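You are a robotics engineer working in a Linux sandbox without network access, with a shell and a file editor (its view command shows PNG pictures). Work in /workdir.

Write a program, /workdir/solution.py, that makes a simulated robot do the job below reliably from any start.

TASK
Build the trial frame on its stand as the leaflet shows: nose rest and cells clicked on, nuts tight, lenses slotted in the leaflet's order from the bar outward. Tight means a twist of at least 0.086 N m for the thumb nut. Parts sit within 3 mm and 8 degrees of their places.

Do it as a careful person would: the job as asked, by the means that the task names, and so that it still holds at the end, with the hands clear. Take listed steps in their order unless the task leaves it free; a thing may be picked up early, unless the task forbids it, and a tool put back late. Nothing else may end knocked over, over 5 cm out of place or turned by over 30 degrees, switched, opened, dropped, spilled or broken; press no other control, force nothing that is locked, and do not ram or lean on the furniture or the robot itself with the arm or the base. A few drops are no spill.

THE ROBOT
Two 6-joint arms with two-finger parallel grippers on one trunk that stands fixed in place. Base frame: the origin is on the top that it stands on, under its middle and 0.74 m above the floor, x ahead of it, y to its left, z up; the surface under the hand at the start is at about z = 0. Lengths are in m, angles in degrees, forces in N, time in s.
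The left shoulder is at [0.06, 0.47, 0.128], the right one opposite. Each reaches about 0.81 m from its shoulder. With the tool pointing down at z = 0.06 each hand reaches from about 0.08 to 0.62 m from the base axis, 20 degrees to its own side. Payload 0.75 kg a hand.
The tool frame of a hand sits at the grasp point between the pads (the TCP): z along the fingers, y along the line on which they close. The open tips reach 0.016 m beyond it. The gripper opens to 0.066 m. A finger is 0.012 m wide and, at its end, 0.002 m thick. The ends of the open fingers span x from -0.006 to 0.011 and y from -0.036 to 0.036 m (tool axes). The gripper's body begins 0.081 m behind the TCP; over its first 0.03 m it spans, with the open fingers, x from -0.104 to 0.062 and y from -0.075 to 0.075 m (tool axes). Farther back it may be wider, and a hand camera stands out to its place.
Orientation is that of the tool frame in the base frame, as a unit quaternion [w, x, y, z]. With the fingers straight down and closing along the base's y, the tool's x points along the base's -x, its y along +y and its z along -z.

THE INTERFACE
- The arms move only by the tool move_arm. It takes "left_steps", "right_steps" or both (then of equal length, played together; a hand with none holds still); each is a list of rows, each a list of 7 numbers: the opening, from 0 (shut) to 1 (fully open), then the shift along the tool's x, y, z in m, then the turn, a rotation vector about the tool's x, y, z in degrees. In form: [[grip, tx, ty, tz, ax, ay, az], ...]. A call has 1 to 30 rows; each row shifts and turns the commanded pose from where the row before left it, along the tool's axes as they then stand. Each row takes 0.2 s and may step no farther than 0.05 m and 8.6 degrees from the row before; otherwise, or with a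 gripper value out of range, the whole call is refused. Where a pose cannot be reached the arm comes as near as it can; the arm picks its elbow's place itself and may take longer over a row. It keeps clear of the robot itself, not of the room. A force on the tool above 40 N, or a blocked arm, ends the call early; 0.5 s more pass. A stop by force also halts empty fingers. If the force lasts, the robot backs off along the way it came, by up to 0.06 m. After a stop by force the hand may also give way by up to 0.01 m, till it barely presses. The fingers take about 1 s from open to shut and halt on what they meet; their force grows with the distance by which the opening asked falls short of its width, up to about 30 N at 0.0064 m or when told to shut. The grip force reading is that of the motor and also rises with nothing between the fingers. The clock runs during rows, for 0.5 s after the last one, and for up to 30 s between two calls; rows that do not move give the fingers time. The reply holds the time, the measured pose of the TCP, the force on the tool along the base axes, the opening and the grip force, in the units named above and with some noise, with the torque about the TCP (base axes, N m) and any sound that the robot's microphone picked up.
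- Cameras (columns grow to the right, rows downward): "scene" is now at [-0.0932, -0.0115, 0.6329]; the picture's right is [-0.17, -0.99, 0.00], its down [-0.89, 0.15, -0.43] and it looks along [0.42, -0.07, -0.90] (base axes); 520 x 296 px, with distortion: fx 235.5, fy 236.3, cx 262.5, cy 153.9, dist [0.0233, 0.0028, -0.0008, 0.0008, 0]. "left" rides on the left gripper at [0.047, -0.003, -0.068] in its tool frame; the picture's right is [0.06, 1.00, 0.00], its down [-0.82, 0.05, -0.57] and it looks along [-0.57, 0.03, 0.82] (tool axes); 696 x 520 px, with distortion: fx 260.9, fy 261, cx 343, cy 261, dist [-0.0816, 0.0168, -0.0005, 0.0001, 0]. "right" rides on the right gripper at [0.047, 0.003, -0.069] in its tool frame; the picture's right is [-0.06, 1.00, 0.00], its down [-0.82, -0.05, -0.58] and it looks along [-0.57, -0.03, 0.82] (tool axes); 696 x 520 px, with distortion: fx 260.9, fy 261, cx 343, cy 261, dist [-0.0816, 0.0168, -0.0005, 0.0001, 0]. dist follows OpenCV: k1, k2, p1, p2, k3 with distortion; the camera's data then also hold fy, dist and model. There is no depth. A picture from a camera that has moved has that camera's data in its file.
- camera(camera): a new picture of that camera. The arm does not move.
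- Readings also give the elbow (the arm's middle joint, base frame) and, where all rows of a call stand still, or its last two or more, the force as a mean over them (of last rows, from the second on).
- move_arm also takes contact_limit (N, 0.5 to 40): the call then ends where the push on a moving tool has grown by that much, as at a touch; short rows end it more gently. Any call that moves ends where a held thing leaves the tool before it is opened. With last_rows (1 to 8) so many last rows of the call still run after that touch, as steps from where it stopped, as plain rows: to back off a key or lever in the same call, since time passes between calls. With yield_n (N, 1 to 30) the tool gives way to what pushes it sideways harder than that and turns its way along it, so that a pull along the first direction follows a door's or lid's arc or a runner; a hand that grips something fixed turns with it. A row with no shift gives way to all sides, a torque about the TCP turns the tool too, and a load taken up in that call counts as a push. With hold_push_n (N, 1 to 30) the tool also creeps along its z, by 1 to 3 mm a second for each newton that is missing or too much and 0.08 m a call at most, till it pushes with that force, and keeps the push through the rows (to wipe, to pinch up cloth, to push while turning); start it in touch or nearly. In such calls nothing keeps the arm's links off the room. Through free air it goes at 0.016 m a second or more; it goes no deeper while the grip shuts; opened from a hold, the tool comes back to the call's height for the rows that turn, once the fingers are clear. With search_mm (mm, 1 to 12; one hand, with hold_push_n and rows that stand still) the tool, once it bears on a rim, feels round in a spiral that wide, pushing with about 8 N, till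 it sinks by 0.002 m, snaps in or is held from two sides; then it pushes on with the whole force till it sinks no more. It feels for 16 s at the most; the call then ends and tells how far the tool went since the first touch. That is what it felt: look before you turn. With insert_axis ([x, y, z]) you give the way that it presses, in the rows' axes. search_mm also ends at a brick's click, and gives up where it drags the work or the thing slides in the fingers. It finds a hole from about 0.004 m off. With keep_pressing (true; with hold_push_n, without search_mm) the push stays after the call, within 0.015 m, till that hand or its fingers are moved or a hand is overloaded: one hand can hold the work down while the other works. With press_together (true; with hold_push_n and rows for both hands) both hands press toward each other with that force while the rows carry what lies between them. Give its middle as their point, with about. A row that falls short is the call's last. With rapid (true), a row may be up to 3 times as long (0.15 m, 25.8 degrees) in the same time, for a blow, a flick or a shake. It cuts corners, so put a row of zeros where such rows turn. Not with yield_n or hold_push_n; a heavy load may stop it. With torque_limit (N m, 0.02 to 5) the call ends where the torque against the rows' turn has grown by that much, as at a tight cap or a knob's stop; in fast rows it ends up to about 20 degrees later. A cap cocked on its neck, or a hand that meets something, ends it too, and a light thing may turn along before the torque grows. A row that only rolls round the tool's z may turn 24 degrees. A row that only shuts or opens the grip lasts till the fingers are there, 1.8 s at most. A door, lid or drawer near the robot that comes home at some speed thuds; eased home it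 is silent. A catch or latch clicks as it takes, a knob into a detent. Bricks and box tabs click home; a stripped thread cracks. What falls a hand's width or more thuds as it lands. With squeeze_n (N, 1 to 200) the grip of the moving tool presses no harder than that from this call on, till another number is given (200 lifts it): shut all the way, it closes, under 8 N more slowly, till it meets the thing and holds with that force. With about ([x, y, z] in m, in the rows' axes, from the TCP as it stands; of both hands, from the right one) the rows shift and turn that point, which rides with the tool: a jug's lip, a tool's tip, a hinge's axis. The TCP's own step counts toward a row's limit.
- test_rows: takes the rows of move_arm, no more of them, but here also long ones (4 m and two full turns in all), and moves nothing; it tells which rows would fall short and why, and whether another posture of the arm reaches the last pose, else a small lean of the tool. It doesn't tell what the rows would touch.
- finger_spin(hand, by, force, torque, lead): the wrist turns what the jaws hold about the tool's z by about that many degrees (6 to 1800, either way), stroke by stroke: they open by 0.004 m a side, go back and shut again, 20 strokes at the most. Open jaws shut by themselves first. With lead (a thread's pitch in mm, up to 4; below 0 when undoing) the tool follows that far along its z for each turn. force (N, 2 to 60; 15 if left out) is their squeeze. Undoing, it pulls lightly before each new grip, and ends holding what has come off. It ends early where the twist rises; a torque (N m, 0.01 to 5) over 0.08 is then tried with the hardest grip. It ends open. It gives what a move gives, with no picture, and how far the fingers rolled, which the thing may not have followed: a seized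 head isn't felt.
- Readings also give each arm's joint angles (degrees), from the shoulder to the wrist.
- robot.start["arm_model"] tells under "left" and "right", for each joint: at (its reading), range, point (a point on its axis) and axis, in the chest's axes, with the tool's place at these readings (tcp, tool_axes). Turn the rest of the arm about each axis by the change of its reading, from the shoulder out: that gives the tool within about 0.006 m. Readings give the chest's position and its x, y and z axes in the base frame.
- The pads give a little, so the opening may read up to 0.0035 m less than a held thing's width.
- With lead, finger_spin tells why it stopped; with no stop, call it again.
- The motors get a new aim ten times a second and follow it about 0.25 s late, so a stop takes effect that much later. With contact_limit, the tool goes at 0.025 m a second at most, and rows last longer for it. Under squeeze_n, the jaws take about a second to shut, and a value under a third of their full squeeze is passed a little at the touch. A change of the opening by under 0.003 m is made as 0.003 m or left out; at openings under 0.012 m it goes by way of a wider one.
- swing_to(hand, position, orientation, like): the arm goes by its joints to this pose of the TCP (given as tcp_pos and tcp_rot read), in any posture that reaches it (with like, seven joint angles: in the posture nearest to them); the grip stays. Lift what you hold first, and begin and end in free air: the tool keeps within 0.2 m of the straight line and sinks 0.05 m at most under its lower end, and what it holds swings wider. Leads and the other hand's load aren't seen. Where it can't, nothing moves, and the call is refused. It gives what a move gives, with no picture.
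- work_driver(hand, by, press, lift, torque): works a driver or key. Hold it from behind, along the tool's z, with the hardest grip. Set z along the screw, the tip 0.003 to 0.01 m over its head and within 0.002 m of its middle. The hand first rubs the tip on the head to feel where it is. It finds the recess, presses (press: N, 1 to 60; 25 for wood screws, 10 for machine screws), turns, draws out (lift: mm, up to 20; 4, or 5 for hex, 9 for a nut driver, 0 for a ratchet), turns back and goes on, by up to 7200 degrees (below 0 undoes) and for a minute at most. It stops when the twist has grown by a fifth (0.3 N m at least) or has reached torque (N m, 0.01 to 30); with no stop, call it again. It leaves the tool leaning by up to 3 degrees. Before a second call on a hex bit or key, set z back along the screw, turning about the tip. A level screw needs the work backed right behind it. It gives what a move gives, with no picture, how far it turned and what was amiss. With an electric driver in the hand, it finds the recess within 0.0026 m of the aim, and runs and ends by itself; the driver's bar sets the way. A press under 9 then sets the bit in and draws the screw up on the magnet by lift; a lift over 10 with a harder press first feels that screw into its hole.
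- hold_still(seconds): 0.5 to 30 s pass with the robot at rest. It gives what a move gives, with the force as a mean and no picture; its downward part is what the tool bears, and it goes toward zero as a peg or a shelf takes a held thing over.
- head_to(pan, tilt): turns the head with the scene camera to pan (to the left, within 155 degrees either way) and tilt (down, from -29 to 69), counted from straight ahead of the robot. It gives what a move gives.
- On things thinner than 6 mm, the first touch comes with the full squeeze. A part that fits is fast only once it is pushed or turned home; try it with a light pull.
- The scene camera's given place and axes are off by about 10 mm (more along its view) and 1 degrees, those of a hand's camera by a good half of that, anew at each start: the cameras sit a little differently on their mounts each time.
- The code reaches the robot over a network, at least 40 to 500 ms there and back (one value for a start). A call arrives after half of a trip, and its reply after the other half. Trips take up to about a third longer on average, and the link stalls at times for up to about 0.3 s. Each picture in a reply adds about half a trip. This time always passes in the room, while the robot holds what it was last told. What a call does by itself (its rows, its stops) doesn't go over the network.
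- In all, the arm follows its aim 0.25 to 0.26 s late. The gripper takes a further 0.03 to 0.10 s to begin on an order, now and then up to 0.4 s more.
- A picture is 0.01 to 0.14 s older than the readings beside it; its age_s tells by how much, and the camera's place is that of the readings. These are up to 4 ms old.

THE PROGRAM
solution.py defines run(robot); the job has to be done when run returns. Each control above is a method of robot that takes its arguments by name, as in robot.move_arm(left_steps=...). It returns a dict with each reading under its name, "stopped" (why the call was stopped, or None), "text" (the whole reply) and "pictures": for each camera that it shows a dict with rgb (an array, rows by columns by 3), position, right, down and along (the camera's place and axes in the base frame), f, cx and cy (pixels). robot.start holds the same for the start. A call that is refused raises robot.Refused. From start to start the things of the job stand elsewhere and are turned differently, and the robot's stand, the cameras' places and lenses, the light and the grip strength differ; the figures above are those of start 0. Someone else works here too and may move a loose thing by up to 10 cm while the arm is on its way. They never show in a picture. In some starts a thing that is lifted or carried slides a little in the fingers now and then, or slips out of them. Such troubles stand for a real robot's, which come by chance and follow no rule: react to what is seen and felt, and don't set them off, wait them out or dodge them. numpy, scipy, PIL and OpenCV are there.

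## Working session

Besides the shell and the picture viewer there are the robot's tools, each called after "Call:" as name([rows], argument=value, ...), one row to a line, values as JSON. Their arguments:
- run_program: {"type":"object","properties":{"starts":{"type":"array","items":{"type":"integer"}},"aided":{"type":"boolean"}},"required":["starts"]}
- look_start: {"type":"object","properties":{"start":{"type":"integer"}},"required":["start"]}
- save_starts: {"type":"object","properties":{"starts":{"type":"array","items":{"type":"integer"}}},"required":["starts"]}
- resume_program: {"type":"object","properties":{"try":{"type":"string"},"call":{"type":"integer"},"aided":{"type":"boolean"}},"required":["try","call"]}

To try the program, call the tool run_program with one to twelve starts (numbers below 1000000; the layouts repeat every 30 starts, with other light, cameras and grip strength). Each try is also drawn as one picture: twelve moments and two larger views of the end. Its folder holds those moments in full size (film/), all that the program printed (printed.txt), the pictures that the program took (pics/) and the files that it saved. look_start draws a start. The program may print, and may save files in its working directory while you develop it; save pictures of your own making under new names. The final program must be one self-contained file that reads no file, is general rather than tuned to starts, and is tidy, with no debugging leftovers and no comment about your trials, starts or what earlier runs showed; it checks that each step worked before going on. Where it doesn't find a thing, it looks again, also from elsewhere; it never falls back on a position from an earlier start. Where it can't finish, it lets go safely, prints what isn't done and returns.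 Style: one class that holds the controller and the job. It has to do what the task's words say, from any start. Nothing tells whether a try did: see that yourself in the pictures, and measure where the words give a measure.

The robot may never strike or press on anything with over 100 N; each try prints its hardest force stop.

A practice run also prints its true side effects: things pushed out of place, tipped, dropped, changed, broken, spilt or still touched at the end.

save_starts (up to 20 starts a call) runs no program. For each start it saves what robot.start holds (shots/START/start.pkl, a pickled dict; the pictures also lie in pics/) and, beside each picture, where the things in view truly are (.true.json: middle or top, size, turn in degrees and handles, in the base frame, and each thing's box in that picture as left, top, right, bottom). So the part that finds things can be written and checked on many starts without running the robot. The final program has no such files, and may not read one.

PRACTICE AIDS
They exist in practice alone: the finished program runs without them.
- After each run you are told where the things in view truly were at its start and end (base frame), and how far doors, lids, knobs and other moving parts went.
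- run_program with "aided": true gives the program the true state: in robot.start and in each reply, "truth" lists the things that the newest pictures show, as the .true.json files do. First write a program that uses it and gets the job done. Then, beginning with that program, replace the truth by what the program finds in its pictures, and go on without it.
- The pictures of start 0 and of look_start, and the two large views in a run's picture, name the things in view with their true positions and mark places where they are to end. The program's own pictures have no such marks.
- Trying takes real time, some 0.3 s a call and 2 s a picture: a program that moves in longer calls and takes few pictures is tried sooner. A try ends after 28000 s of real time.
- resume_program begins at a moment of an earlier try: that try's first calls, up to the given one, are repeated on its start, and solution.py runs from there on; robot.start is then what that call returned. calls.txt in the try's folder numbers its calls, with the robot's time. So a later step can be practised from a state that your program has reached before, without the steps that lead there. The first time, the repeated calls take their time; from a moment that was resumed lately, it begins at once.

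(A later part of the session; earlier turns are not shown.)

Call:
run_program(starts=[60,65,67,68,70,71,72,73,74,75,78,83], aided=true)

```text
start 60: the program ran to its end; ended at 2592 s after 1093 calls; force stops 1, the hardest at 46 N; side effects: trial bar is still touched; picture: runs/025_start60/film.png
truly, at the start (base frame, m): trial frame stand middle [0.295, 0.013, 0.041], turned 15.0 degrees; bridge bar middle [0.382, -0.227, 0.032], turned -91.0 degrees; side arm middle [0.325, 0.34, 0.033], turned -88.0 degrees; side arm middle [0.326, 0.302, 0.033], turned -88.0 degrees; minus sphere lens middle [0.312, -0.224, 0.038], turned -91.0 degrees; plus sphere lens middle [0.253, -0.16, 0.038], turned -91.0 degrees; minus cylinder lens middle [0.25, -0.284, 0.038], turned -91.0 degrees; plus cylinder lens middle [0.313, -0.162, 0.038], turned -91.0 degrees; filter lens middle [0.252, -0.222, 0.038], turned -91.0 degrees; prism lens middle [0.31, -0.286, 0.038], turned -91.0 degrees; nose rest middle [0.23, 0.168, 0.012], turned 170.0 degrees; lens cell middle [0.397, 0.207, 0.042], turned -88.0 degrees; thumb nut middle [0.24, 0.238, 0.014], turned -47.0 degrees; lens cell middle [0.304, 0.175, 0.028], turned -19.0 degrees; thumb nut middle [0.386, 0.257, 0.014], turned -19.0 degrees; trial lens board middle [0.32, -0.226, 0.012], turned -91.0 degrees
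truly, at the end (base frame, m): trial frame stand middle [0.143, -0.029, 0.041], turned -24.0 degrees; bridge bar middle [0.096, -0.057, 0.049], turned -9.0 degrees; side arm middle [0.189, -0.009, 0.027], turned -31.0 degrees; side arm middle [0.036, 0.017, 0.049], turned -9.0 degrees; minus sphere lens middle [0.311, -0.224, 0.038], turned -91.0 degrees; plus sphere lens middle [0.253, -0.161, 0.038], turned -91.0 degrees; minus cylinder lens middle [0.25, -0.285, 0.038], turned -91.0 degrees; plus cylinder lens middle [0.313, -0.162, 0.038], turned -91.0 degrees; filter lens middle [0.251, -0.223, 0.038], turned -91.0 degrees; prism lens middle [0.31, -0.286, 0.038], turned -91.0 degrees; nose rest middle [0.095, -0.051, 0.035], turned -9.0 degrees; lens cell middle [0.053, -0.061, 0.04], turned -9.0 degrees; thumb nut middle [0.028, -0.046, 0.068], turned -58.0 degrees; lens cell middle [0.127, -0.074, 0.04], turned -13.0 degrees; thumb nut middle [0.166, -0.067, 0.055], turned 137.0 degrees; trial lens board middle [0.319, -0.226, 0.012], turned -91.0 degrees

start 65: the program ran to its end; ended at 1506 s after 908 calls; force stops 0; side effects: none; picture: runs/025_start65/film.png
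truly, at the start (base frame, m): trial frame stand middle [0.257, 0.024, 0.041], turned -172.0 degrees; bridge bar middle [0.381, -0.223, 0.032], turned -99.0 degrees; side arm middle [0.321, 0.333, 0.033], turned -90.0 degrees; side arm middle [0.321, 0.295, 0.033], turned -90.0 degrees; minus sphere lens middle [0.312, -0.21, 0.038], turned -99.0 degrees; plus sphere lens middle [0.263, -0.139, 0.038], turned -99.0 degrees; minus cylinder lens middle [0.243, -0.261, 0.038], turned -99.0 degrees; plus cylinder lens middle [0.322, -0.148, 0.038], turned -99.0 degrees; filter lens middle [0.253, -0.2, 0.038], turned -99.0 degrees; prism lens middle [0.302, -0.271, 0.038], turned -99.0 degrees; nose rest middle [0.215, 0.214, 0.012], turned -163.0 degrees; lens cell middle [0.389, 0.198, 0.042], turned -90.0 degrees; thumb nut middle [0.276, 0.142, 0.007], turned 0.0 degrees; lens cell middle [0.323, 0.198, 0.042], turned -90.0 degrees; thumb nut middle [0.254, 0.243, 0.014], turned -76.0 degrees; trial lens board middle [0.32, -0.213, 0.012], turned -99.0 degrees
truly, at the end (base frame, m): trial frame stand middle [0.256, 0.02, 0.041], turned -170.0 degrees; bridge bar middle [0.251, 0.049, 0.076], turned -170.0 degrees; side arm middle [0.193, -0.026, 0.067], turned -171.0 degrees; side arm middle [0.331, -0.002, 0.067], turned -169.0 degrees; minus sphere lens middle [0.282, 0.068, 0.051], turned -170.0 degrees; plus sphere lens middle [0.219, 0.056, 0.051], turned -170.0 degrees; minus cylinder lens middle [0.277, 0.074, 0.051], turned -170.0 degrees; plus cylinder lens middle [0.217, 0.063, 0.051], turned -170.0 degrees; filter lens middle [0.276, 0.081, 0.051], turned -170.0 degrees; prism lens middle [0.212, 0.07, 0.051], turned -170.0 degrees; nose rest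 middle [0.252, 0.043, 0.062], turned -170.0 degrees; lens cell middle [0.217, 0.055, 0.048], turned -170.0 degrees; thumb nut middle [0.182, 0.037, 0.086], turned 12.0 degrees; lens cell middle [0.28, 0.066, 0.048], turned -170.0 degrees; thumb nut middle [0.32, 0.061, 0.086], turned -114.0 degrees; orange t-shirt middle [0.302, 0.487, 0.028], its own corners (two of the hem, then the upper outer ends) [[0.239, 0.505, 0.002], [0.268, 0.418, 0.002], [0.298, 0.391, 0.001], [0.258, 0.569, 0.001]], the middle of its top edge [0.402, 0.466, 0.002], 20% lying open

start 67: the program ran to its end; ended at 1330 s after 919 calls; force stops 0; side effects: none; picture: runs/025_start67/film.png
truly, at the start (base frame, m): trial frame stand middle [0.309, 0.014, 0.041], turned -88.0 degrees; bridge bar middle [0.397, -0.205, 0.032], turned -86.0 degrees; side arm middle [0.321, 0.333, 0.033], turned -90.0 degrees; side arm middle [0.321, 0.295, 0.033], turned -90.0 degrees; minus sphere lens middle [0.327, -0.209, 0.038], turned -86.0 degrees; plus sphere lens middle [0.262, -0.151, 0.038], turned -86.0 degrees; minus cylinder lens middle [0.272, -0.275, 0.038], turned -86.0 degrees; plus cylinder lens middle [0.322, -0.147, 0.038], turned -86.0 degrees; filter lens middle [0.267, -0.213, 0.038], turned -86.0 degrees; prism lens middle [0.331, -0.271, 0.038], turned -86.0 degrees; nose rest middle [0.219, 0.214, 0.012], turned -162.0 degrees; lens cell middle [0.389, 0.198, 0.042], turned -90.0 degrees; thumb nut middle [0.353, 0.137, 0.006], turned 50.0 degrees; lens cell middle [0.275, 0.19, 0.028], turned -128.0 degrees; thumb nut middle [0.287, 0.251, 0.014], turned -90.0 degrees; trial lens board middle [0.335, -0.21, 0.012], turned -86.0 degrees
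truly, at the end (base frame, m): trial frame stand middle [0.309, 0.014, 0.041], turned -88.0 degrees; bridge bar middle [0.279, 0.013, 0.076], turned -88.0 degrees; side arm middle [0.341, 0.085, 0.067], turned -88.0 degrees; side arm middle [0.346, -0.055, 0.067], turned -89.0 degrees; minus sphere lens middle [0.265, 0.05, 0.05], turned -88.0 degrees; plus sphere lens middle [0.268, -0.017, 0.051], turned -88.0 degrees; minus cylinder lens middle [0.258, 0.046, 0.051], turned -88.0 degrees; plus cylinder lens middle [0.261, -0.021, 0.051], turned -88.0 degrees; filter lens middle [0.252, 0.045, 0.051], turned -88.0 degrees; prism lens middle [0.254, -0.021, 0.051], turned -88.0 degrees; nose rest middle [0.285, 0.013, 0.062], turned -88.0 degrees; lens cell middle [0.267, 0.045, 0.048], turned -88.0 degrees; thumb nut middle [0.282, -0.057, 0.086], turned -43.0 degrees; lens cell middle [0.269, -0.019, 0.048], turned -88.0 degrees; thumb nut middle [0.277, 0.083, 0.086], turned -101.0 degrees; orange t-shirt middle [0.302, 0.487, 0.028], its own corners (two of the hem, then the upper outer ends) [[0.239, 0.505, 0.002], [0.267, 0.418, 0.002], [0.298, 0.391, 0.001], [0.258, 0.569, 0.001]], the middle of its top edge [0.401, 0.466, 0.002], 20% lying open

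start 68: the program ran to its end; ended at 1648 s after 951 calls; force stops 0; side effects: none; picture: runs/025_start68/film.png
truly, at the start (base frame, m): trial frame stand middle [0.236, 0.029, 0.041], turned 174.0 degrees; bridge bar middle [0.38, -0.212, 0.032], turned -84.0 degrees; side arm middle [0.288, 0.328, 0.033], turned -81.0 degrees; side arm middle [0.294, 0.29, 0.033], turned -81.0 degrees; minus sphere lens middle [0.31, -0.218, 0.038], turned -84.0 degrees; plus sphere lens middle [0.244, -0.162, 0.038], turned -84.0 degrees; minus cylinder lens middle [0.257, -0.285, 0.038], turned -84.0 degrees; plus cylinder lens middle [0.304, -0.156, 0.038], turned -84.0 degrees; filter lens middle [0.25, -0.224, 0.038], turned -84.0 degrees; prism lens middle [0.316, -0.279, 0.038], turned -84.0 degrees; nose rest middle [0.224, 0.2, 0.016], turned 82.0 degrees; lens cell middle [0.38, 0.159, 0.028], turned -3.0 degrees; thumb nut middle [0.337, 0.258, 0.014], turned 23.0 degrees; lens cell middle [0.312, 0.195, 0.042], turned -81.0 degrees; thumb nut middle [0.303, 0.254, 0.014], turned -26.0 degrees; frame parts board middle [0.302, 0.249, 0.035], turned -81.0 degrees
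truly, at the end (base frame, m): trial frame stand middle [0.235, 0.018, 0.041], turned 174.0 degrees; bridge bar middle [0.238, 0.048, 0.076], turned 174.0 degrees; side arm middle [0.161, -0.009, 0.067], turned 174.0 degrees; side arm middle [0.301, -0.023, 0.067], turned 174.0 degrees; minus sphere lens middle [0.273, 0.057, 0.051], turned 174.0 degrees; plus sphere lens middle [0.209, 0.064, 0.051], turned 174.0 degrees; minus cylinder lens middle [0.27, 0.064, 0.051], turned 174.0 degrees; plus cylinder lens middle [0.206, 0.071, 0.051], turned 174.0 degrees; filter lens middle [0.274, 0.071, 0.051], turned 174.0 degrees; prism lens middle [0.21, 0.077, 0.051], turned 174.0 degrees; nose rest middle [0.237, 0.042, 0.062], turned 174.0 degrees; lens cell middle [0.207, 0.062, 0.048], turned 174.0 degrees; thumb nut middle [0.168, 0.055, 0.086], turned -21.0 degrees; lens cell middle [0.271, 0.056, 0.048], turned 174.0 degrees; thumb nut middle [0.307, 0.041, 0.086], turned -26.0 degrees; orange t-shirt middle [0.302, 0.487, 0.028], its own corners (two of the hem, then the upper outer ends) [[0.239, 0.505, 0.002], [0.268, 0.418, 0.002], [0.298, 0.391, 0.001], [0.258, 0.569, 0.001]], the middle of its top edge [0.402, 0.466, 0.002], 20% lying open

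start 70: the program ran to its end; ended at 1268 s after 901 calls; force stops 0; side effects: none; picture: runs/025_start70/film.png
truly, at the start (base frame, m): trial frame stand middle [0.266, -0.031, 0.041], turned 85.0 degrees; bridge bar middle [0.402, -0.264, 0.032], turned -88.0 degrees; side arm middle [0.34, 0.287, 0.033], turned -94.0 degrees; side arm middle [0.338, 0.249, 0.033], turned -94.0 degrees; minus sphere lens middle [0.332, -0.265, 0.038], turned -88.0 degrees; plus sphere lens middle [0.27, -0.205, 0.038], turned -88.0 degrees; minus cylinder lens middle [0.275, -0.329, 0.038], turned -88.0 degrees; plus cylinder lens middle [0.33, -0.203, 0.038], turned -88.0 degrees; filter lens middle [0.272, -0.267, 0.038], turned -88.0 degrees; prism lens middle [0.335, -0.327, 0.038], turned -88.0 degrees; nose rest middle [0.278, 0.158, 0.016], turned 63.0 degrees; lens cell middle [0.399, 0.148, 0.042], turned -94.0 degrees; thumb nut middle [0.336, 0.207, 0.014], turned 18.0 degrees; lens cell middle [0.333, 0.152, 0.042], turned -94.0 degrees; thumb nut middle [0.236, 0.131, 0.014], turned -53.0 degrees; trial lens board middle [0.341, -0.267, 0.012], turned -88.0 degrees
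truly, at the end (base frame, m): trial frame stand middle [0.266, -0.032, 0.041], turned 85.0 degrees; bridge bar middle [0.295, -0.034, 0.076], turned 85.0 degrees; side arm middle [0.225, -0.099, 0.067], turned 85.0 degrees; side arm middle [0.238, 0.041, 0.067], turned 85.0 degrees; minus sphere lens middle [0.305, -0.069, 0.051], turned 85.0 degrees; plus sphere lens middle [0.311, -0.005, 0.051], turned 85.0 degrees; minus cylinder lens middle [0.312, -0.07, 0.051], turned 85.0 degrees; plus cylinder lens middle [0.316, -0.008, 0.05], turned 86.0 degrees; filter lens middle [0.319, -0.071, 0.051], turned 85.0 degrees; prism lens middle [0.325, -0.007, 0.051], turned 85.0 degrees; nose rest middle [0.289, -0.034, 0.062], turned 85.0 degrees; lens cell middle [0.304, -0.067, 0.048], turned 85.0 degrees; thumb nut middle [0.289, -0.104, 0.086], turned -20.0 degrees; lens cell middle [0.309, -0.003, 0.048], turned 85.0 degrees; thumb nut middle [0.301, 0.035, 0.086], turned 103.0 degrees; orange t-shirt middle [0.302, 0.437, 0.028], its own corners (two of the hem, then the upper outer ends) [[0.239, 0.455, 0.002], [0.268, 0.368, 0.002], [0.298, 0.341, 0.001], [0.258, 0.519, 0.001]], the middle of its top edge [0.402, 0.416, 0.002], 20% lying open

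start 71: the program ran to its end; ended at 1652 s after 950 calls; force stops 0; side effects: none; picture: runs/025_start71/film.png
truly, at the start (base frame, m): trial frame stand middle [0.328, 0.013, 0.041], turned -90.0 degrees; bridge bar middle [0.388, -0.208, 0.032], turned -92.0 degrees; side arm middle [0.321, 0.333, 0.033], turned -90.0 degrees; side arm middle [0.321, 0.295, 0.033], turned -90.0 degrees; minus sphere lens middle [0.318, -0.204, 0.038], turned -92.0 degrees; plus sphere lens middle [0.26, -0.14, 0.038], turned -92.0 degrees; minus cylinder lens middle [0.257, -0.264, 0.038], turned -92.0 degrees; plus cylinder lens middle [0.32, -0.142, 0.038], turned -92.0 degrees; filter lens middle [0.259, -0.202, 0.038], turned -92.0 degrees; prism lens middle [0.316, -0.266, 0.038], turned -92.0 degrees; nose rest middle [0.236, 0.241, 0.014], turned 12.0 degrees; lens cell middle [0.375, 0.164, 0.02], turned -109.0 degrees; thumb nut middle [0.412, 0.237, 0.014], turned 28.0 degrees; lens cell middle [0.323, 0.198, 0.042], turned -90.0 degrees; thumb nut middle [0.32, 0.139, 0.006], turned 112.0 degrees; trial lens board middle [0.326, -0.206, 0.012], turned -92.0 degrees
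truly, at the end (base frame, m): trial frame stand middle [0.328, 0.012, 0.041], turned -90.0 degrees; bridge bar middle [0.298, 0.012, 0.076], turned -90.0 degrees; side arm middle [0.362, 0.082, 0.067], turned -91.0 degrees; side arm middle [0.362, -0.058, 0.067], turned -91.0 degrees; minus sphere lens middle [0.286, 0.046, 0.051], turned -91.0 degrees; plus sphere lens middle [0.285, -0.018, 0.051], turned -91.0 degrees; minus cylinder lens middle [0.279, 0.046, 0.051], turned -90.0 degrees; plus cylinder lens middle [0.278, -0.018, 0.051], turned -91.0 degrees; filter lens middle [0.272, 0.047, 0.051], turned -90.0 degrees; prism lens middle [0.271, -0.021, 0.051], turned -92.0 degrees; nose rest middle [0.304, 0.012, 0.062], turned -91.0 degrees; lens cell middle [0.287, -0.019, 0.048], turned -91.0 degrees; thumb nut middle [0.299, 0.082, 0.086], turned 101.0 degrees; lens cell middle [0.287, 0.044, 0.048], turned -90.0 degrees; thumb nut middle [0.298, -0.058, 0.086], turned -32.0 degrees; orange t-shirt middle [0.302, 0.487, 0.028], its own corners (two of the hem, then the upper outer ends) [[0.239, 0.505, 0.002], [0.268, 0.418, 0.002], [0.298, 0.391, 0.001], [0.258, 0.569, 0.001]], the middle of its top edge [0.402, 0.466, 0.002], 20% lying open

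start 72: the program ran to its end; ended at 2408 s after 1311 calls; force stops 0; side effects: none; picture: runs/025_start72/film.png
truly, at the start (base frame, m): trial frame stand middle [0.309, 0.013, 0.041], turned -10.0 degrees; bridge bar middle [0.384, -0.207, 0.032], turned -90.0 degrees; side arm middle [0.479, 0.326, 0.012], turned -91.0 degrees; side arm middle [0.321, 0.297, 0.033], turned -93.0 degrees; minus sphere lens middle [0.314, -0.205, 0.038], turned -90.0 degrees; plus sphere lens middle [0.254, -0.143, 0.038], turned -90.0 degrees; minus cylinder lens middle [0.254, -0.267, 0.038], turned -90.0 degrees; plus cylinder lens middle [0.314, -0.143, 0.038], turned -90.0 degrees; filter lens middle [0.254, -0.205, 0.038], turned -90.0 degrees; prism lens middle [0.314, -0.267, 0.038], turned -90.0 degrees; nose rest middle [0.397, 0.252, 0.016], turned -104.0 degrees; lens cell middle [0.383, 0.197, 0.042], turned -93.0 degrees; thumb nut middle [0.221, 0.253, 0.014], turned -152.0 degrees; lens cell middle [0.294, 0.183, 0.028], turned -20.0 degrees; thumb nut middle [0.356, 0.141, 0.007], turned 1.0 degrees; trial lens board middle [0.322, -0.207, 0.012], turned -90.0 degrees
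truly, at the end (base frame, m): trial frame stand middle [0.309, 0.013, 0.041], turned -10.0 degrees; bridge bar middle [0.304, -0.017, 0.076], turned -10.0 degrees; side arm middle [0.372, 0.027, 0.049], turned 1.0 degrees; side arm middle [0.245, 0.058, 0.071], turned -10.0 degrees; minus sphere lens middle [0.314, -0.205, 0.038], turned -90.0 degrees; plus sphere lens middle [0.254, -0.143, 0.038], turned -90.0 degrees; minus cylinder lens middle [0.254, -0.267, 0.038], turned -90.0 degrees; plus cylinder lens middle [0.314, -0.143, 0.038], turned -90.0 degrees; filter lens middle [0.254, -0.205, 0.038], turned -90.0 degrees; prism lens middle [0.314, -0.267, 0.038], turned -90.0 degrees; nose rest middle [0.305, -0.01, 0.062], turned -10.0 degrees; lens cell middle [0.271, -0.021, 0.048], turned -10.0 degrees; thumb nut middle [0.235, -0.005, 0.086], turned 91.0 degrees; lens cell middle [0.334, -0.032, 0.048], turned -10.0 degrees; thumb nut middle [0.356, 0.141, 0.007], turned 1.0 degrees; frame parts board middle [0.32, 0.255, 0.035], turned -93.0 degrees

start 73: the program ran to its end; ended at 2099 s after 1175 calls; force stops 0; side effects: none; picture: runs/025_start73/film.png
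truly, at the start (base frame, m): trial frame stand middle [0.298, 0.031, 0.041], turned 171.0 degrees; bridge bar middle [0.377, -0.204, 0.032], turned -87.0 degrees; side arm middle [0.331, 0.337, 0.033], turned -93.0 degrees; side arm middle [0.329, 0.299, 0.033], turned -93.0 degrees; minus sphere lens middle [0.307, -0.205, 0.038], turned -87.0 degrees; plus sphere lens middle [0.244, -0.146, 0.038], turned -87.0 degrees; minus cylinder lens middle [0.249, -0.27, 0.038], turned -87.0 degrees; plus cylinder lens middle [0.304, -0.143, 0.038], turned -87.0 degrees; filter lens middle [0.247, -0.208, 0.038], turned -87.0 degrees; prism lens middle [0.309, -0.267, 0.038], turned -87.0 degrees; nose rest middle [0.219, 0.252, 0.013], turned 177.0 degrees; lens cell middle [0.413, 0.255, 0.028], turned 171.0 degrees; thumb nut middle [0.204, 0.297, 0.006], turned -158.0 degrees; lens cell middle [0.327, 0.202, 0.042], turned -93.0 degrees; thumb nut middle [0.387, 0.165, 0.014], turned -90.0 degrees; frame parts board middle [0.328, 0.257, 0.035], turned -93.0 degrees
truly, at the end (base frame, m): trial frame stand middle [0.298, 0.027, 0.041], turned 170.0 degrees; bridge bar middle [0.304, 0.056, 0.076], turned 170.0 degrees; side arm middle [0.223, 0.006, 0.067], turned 170.0 degrees; side arm middle [0.362, -0.019, 0.067], turned 170.0 degrees; minus sphere lens middle [0.336, 0.064, 0.051], turned 170.0 degrees; plus sphere lens middle [0.276, 0.074, 0.051], turned 168.0 degrees; minus cylinder lens middle [0.34, 0.07, 0.051], turned 170.0 degrees; plus cylinder lens middle [0.276, 0.081, 0.051], turned 168.0 degrees; filter lens middle [0.338, 0.076, 0.051], turned -10.0 degrees; prism lens middle [0.277, 0.088, 0.051], turned 168.0 degrees; nose rest middle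 [0.303, 0.05, 0.062], turned 169.0 degrees; lens cell middle [0.275, 0.073, 0.048], turned 168.0 degrees; thumb nut middle [0.235, 0.068, 0.086], turned 98.0 degrees; lens cell middle [0.338, 0.062, 0.048], turned 170.0 degrees; thumb nut middle [0.373, 0.044, 0.086], turned -118.0 degrees; orange t-shirt middle [0.302, 0.487, 0.028], its own corners (two of the hem, then the upper outer ends) [[0.239, 0.505, 0.002], [0.268, 0.418, 0.002], [0.298, 0.391, 0.001], [0.258, 0.569, 0.001]], the middle of its top edge [0.402, 0.466, 0.002], 20% lying open

start 74: the program ran to its end; ended at 1954 s after 1007 calls; force stops 0; side effects: none; picture: runs/025_start74/film.png
truly, at the start (base frame, m): trial frame stand middle [0.307, 0.017, 0.041], turned -86.0 degrees; bridge bar middle [0.41, -0.221, 0.032], turned -89.0 degrees; side arm middle [0.321, 0.333, 0.033], turned -90.0 degrees; side arm middle [0.321, 0.295, 0.033], turned -90.0 degrees; minus sphere lens middle [0.34, -0.22, 0.038], turned -89.0 degrees; plus sphere lens middle [0.279, -0.159, 0.038], turned -89.0 degrees; minus cylinder lens middle [0.281, -0.283, 0.038], turned -89.0 degrees; plus cylinder lens middle [0.339, -0.158, 0.038], turned -89.0 degrees; filter lens middle [0.28, -0.221, 0.038], turned -89.0 degrees; prism lens middle [0.341, -0.282, 0.038], turned -89.0 degrees; nose rest middle [0.247, 0.204, 0.016], turned 131.0 degrees; lens cell middle [0.382, 0.25, 0.028], turned 107.0 degrees; thumb nut middle [0.319, 0.267, 0.014], turned -91.0 degrees; lens cell middle [0.338, 0.151, 0.018], turned -64.0 degrees; thumb nut middle [0.266, 0.141, 0.007], turned -2.0 degrees; frame parts board middle [0.322, 0.253, 0.035], turned -90.0 degrees
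truly, at the end (base frame, m): trial frame stand middle [0.308, 0.017, 0.041], turned -86.0 degrees; bridge bar middle [0.278, 0.015, 0.076], turned -86.0 degrees; side arm middle [0.346, -0.051, 0.067], turned -86.0 degrees; side arm middle [0.337, 0.089, 0.067], turned -86.0 degrees; minus sphere lens middle [0.263, 0.045, 0.051], turned -87.0 degrees; plus sphere lens middle [0.268, -0.019, 0.051], turned -86.0 degrees; minus cylinder lens middle [0.256, 0.047, 0.051], turned -87.0 degrees; plus cylinder lens middle [0.26, -0.016, 0.051], turned -86.0 degrees; filter lens middle [0.25, 0.044, 0.051], turned -87.0 degrees; prism lens middle [0.254, -0.02, 0.051], turned -86.0 degrees; nose rest middle [0.284, 0.015, 0.062], turned -86.0 degrees; lens cell middle [0.264, 0.046, 0.048], turned -87.0 degrees; thumb nut middle [0.273, 0.085, 0.086], turned 58.0 degrees; lens cell middle [0.269, -0.018, 0.048], turned -86.0 degrees; thumb nut middle [0.283, -0.055, 0.086], turned 50.0 degrees; orange t-shirt middle [0.302, 0.487, 0.028], its own corners (two of the hem, then the upper outer ends) [[0.239, 0.505, 0.002], [0.267, 0.418, 0.002], [0.298, 0.391, 0.001], [0.258, 0.569, 0.001]], the middle of its top edge [0.401, 0.466, 0.002], 20% lying open

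start 75: the program ran to its end; ended at 1985 s after 1069 calls; force stops 0; side effects: none; picture: runs/025_start75/film.png
truly, at the start (base frame, m): trial frame stand middle [0.294, 0.003, 0.041], turned 3.0 degrees; bridge bar middle [0.387, -0.204, 0.032], turned -90.0 degrees; side arm middle [0.316, 0.333, 0.033], turned -92.0 degrees; side arm middle [0.314, 0.295, 0.033], turned -92.0 degrees; minus sphere lens middle [0.317, -0.202, 0.038], turned -90.0 degrees; plus sphere lens middle [0.257, -0.139, 0.038], turned -90.0 degrees; minus cylinder lens middle [0.256, -0.263, 0.038], turned -90.0 degrees; plus cylinder lens middle [0.317, -0.14, 0.038], turned -90.0 degrees; filter lens middle [0.257, -0.201, 0.038], turned -90.0 degrees; prism lens middle [0.316, -0.264, 0.038], turned -90.0 degrees; nose rest middle [0.255, 0.16, 0.014], turned -159.0 degrees; lens cell middle [0.392, 0.249, 0.028], turned 92.0 degrees; thumb nut middle [0.326, 0.226, 0.014], turned -138.0 degrees; lens cell middle [0.387, 0.137, 0.018], turned 45.0 degrees; thumb nut middle [0.279, 0.252, 0.014], turned -92.0 degrees; trial lens board middle [0.325, -0.204, 0.012], turned -90.0 degrees
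truly, at the end (base frame, m): trial frame stand middle [0.294, 0.004, 0.041], turned 2.0 degrees; bridge bar middle [0.295, -0.025, 0.076], turned 3.0 degrees; side arm middle [0.222, 0.036, 0.067], turned 3.0 degrees; side arm middle [0.362, 0.042, 0.067], turned 2.0 degrees; minus sphere lens middle [0.262, -0.04, 0.051], turned 4.0 degrees; plus sphere lens middle [0.322, -0.037, 0.05], turned 2.0 degrees; minus cylinder lens middle [0.262, -0.047, 0.051], turned 4.0 degrees; plus cylinder lens middle [0.325, -0.044, 0.051], turned 2.0 degrees; filter lens middle [0.263, -0.054, 0.051], turned 3.0 degrees; prism lens middle [0.331, -0.05, 0.051], turned 2.0 degrees; nose rest middle [0.295, -0.02, 0.062], turned 3.0 degrees; lens cell middle [0.264, -0.038, 0.048], turned 3.0 degrees; thumb nut middle [0.365, -0.022, 0.086], turned -159.0 degrees; lens cell middle [0.328, -0.035, 0.048], turned 2.0 degrees; thumb nut middle [0.225, -0.029, 0.086], turned -27.0 degrees; orange t-shirt middle [0.302, 0.487, 0.028], its own corners (two of the hem, then the upper outer ends) [[0.239, 0.505, 0.002], [0.267, 0.418, 0.002], [0.298, 0.391, 0.001], [0.258, 0.569, 0.001]], the middle of its top edge [0.401, 0.466, 0.002], 20% lying open

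start 78: the program ran to its end; ended at 1506 s after 1019 calls; force stops 0; side effects: none; picture: runs/025_start78/film.png
truly, at the start (base frame, m): trial frame stand middle [0.298, 0.069, 0.041], turned -92.0 degrees; bridge bar middle [0.38, -0.195, 0.032], turned -98.0 degrees; side arm middle [0.323, 0.39, 0.033], turned -94.0 degrees; side arm middle [0.321, 0.352, 0.033], turned -94.0 degrees; minus sphere lens middle [0.311, -0.184, 0.038], turned -98.0 degrees; plus sphere lens middle [0.259, -0.114, 0.038], turned -98.0 degrees; minus cylinder lens middle [0.243, -0.237, 0.038], turned -98.0 degrees; plus cylinder lens middle [0.319, -0.122, 0.038], turned -98.0 degrees; filter lens middle [0.251, -0.176, 0.038], turned -98.0 degrees; prism lens middle [0.303, -0.245, 0.038], turned -98.0 degrees; nose rest middle [0.232, 0.208, 0.012], turned -173.0 degrees; lens cell middle [0.407, 0.296, 0.02], turned -164.0 degrees; thumb nut middle [0.227, 0.285, 0.014], turned -103.0 degrees; lens cell middle [0.307, 0.224, 0.028], turned 54.0 degrees; thumb nut middle [0.285, 0.31, 0.014], turned -94.0 degrees; trial lens board middle [0.318, -0.187, 0.012], turned -98.0 degrees
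truly, at the end (base frame, m): trial frame stand middle [0.298, 0.07, 0.041], turned -92.0 degrees; bridge bar middle [0.268, 0.072, 0.076], turned -92.0 degrees; side arm middle [0.33, -0.002, 0.067], turned -93.0 degrees; side arm middle [0.335, 0.138, 0.067], turned -93.0 degrees; minus sphere lens middle [0.257, 0.099, 0.05], turned -91.0 degrees; plus sphere lens middle [0.254, 0.038, 0.051], turned -92.0 degrees; minus cylinder lens middle [0.25, 0.106, 0.051], turned -92.0 degrees; plus cylinder lens middle [0.247, 0.042, 0.051], turned 88.0 degrees; filter lens middle [0.243, 0.107, 0.051], turned -92.0 degrees; prism lens middle [0.24, 0.042, 0.051], turned -92.0 degrees; nose rest middle [0.274, 0.071, 0.062], turned -93.0 degrees; lens cell middle [0.256, 0.04, 0.048], turned -92.0 degrees; thumb nut middle [0.265, 0.002, 0.086], turned 145.0 degrees; lens cell middle [0.258, 0.104, 0.048], turned -92.0 degrees; thumb nut middle [0.271, 0.142, 0.086], turned 28.0 degrees; orange t-shirt middle [0.302, 0.537, 0.028], its own corners (two of the hem, then the upper outer ends) [[0.239, 0.555, 0.002], [0.267, 0.468, 0.002], [0.298, 0.441, 0.001], [0.258, 0.619, 0.001]], the middle of its top edge [0.401, 0.516, 0.002], 20% lying open

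start 83: the program ran to its end; ended at 1532 s after 957 calls; force stops 0; side effects: none; picture: runs/025_start83/film.png
truly, at the start (base frame, m): trial frame stand middle [0.272, -0.006, 0.041], turned 4.0 degrees; bridge bar middle [0.384, -0.207, 0.032], turned -90.0 degrees; side arm middle [0.321, 0.333, 0.033], turned -90.0 degrees; side arm middle [0.321, 0.295, 0.033], turned -90.0 degrees; minus sphere lens middle [0.314, -0.205, 0.038], turned -90.0 degrees; plus sphere lens middle [0.254, -0.143, 0.038], turned -90.0 degrees; minus cylinder lens middle [0.254, -0.267, 0.038], turned -90.0 degrees; plus cylinder lens middle [0.314, -0.143, 0.038], turned -90.0 degrees; filter lens middle [0.254, -0.205, 0.038], turned -90.0 degrees; prism lens middle [0.314, -0.267, 0.038], turned -90.0 degrees; nose rest middle [0.338, 0.254, 0.016], turned -180.0 degrees; lens cell middle [0.39, 0.158, 0.02], turned -99.0 degrees; thumb nut middle [0.232, 0.261, 0.014], turned -31.0 degrees; lens cell middle [0.3, 0.125, 0.017], turned -60.0 degrees; thumb nut middle [0.253, 0.131, 0.006], turned -139.0 degrees; frame parts board middle [0.322, 0.253, 0.035], turned -90.0 degrees
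truly, at the end (base frame, m): trial frame stand middle [0.272, -0.006, 0.041], turned 4.0 degrees; bridge bar middle [0.274, -0.035, 0.076], turned 4.0 degrees; side arm middle [0.339, 0.034, 0.067], turned 3.0 degrees; side arm middle [0.2, 0.023, 0.067], turned 3.0 degrees; minus sphere lens middle [0.241, -0.05, 0.051], turned 4.0 degrees; plus sphere lens middle [0.305, -0.046, 0.051], turned 4.0 degrees; minus cylinder lens middle [0.245, -0.057, 0.051], turned 4.0 degrees; plus cylinder lens middle [0.309, -0.053, 0.051], turned 4.0 degrees; filter lens middle [0.243, -0.064, 0.051], turned 4.0 degrees; prism lens middle [0.309, -0.06, 0.051], turned 4.0 degrees; nose rest middle [0.273, -0.03, 0.062], turned 3.0 degrees; lens cell middle [0.243, -0.049, 0.048], turned 4.0 degrees; thumb nut middle [0.162, 0.13, 0.007], turned 137.0 degrees; lens cell middle [0.307, -0.044, 0.048], turned 4.0 degrees; thumb nut middle [0.344, -0.03, 0.086], turned 69.0 degrees; orange t-shirt middle [0.302, 0.487, 0.028], its own corners (two of the hem, then the upper outer ends) [[0.239, 0.505, 0.002], [0.268, 0.418, 0.002], [0.298, 0.391, 0.001], [0.258, 0.569, 0.001]], the middle of its top edge [0.402, 0.466, 0.002], 20% lying open
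```

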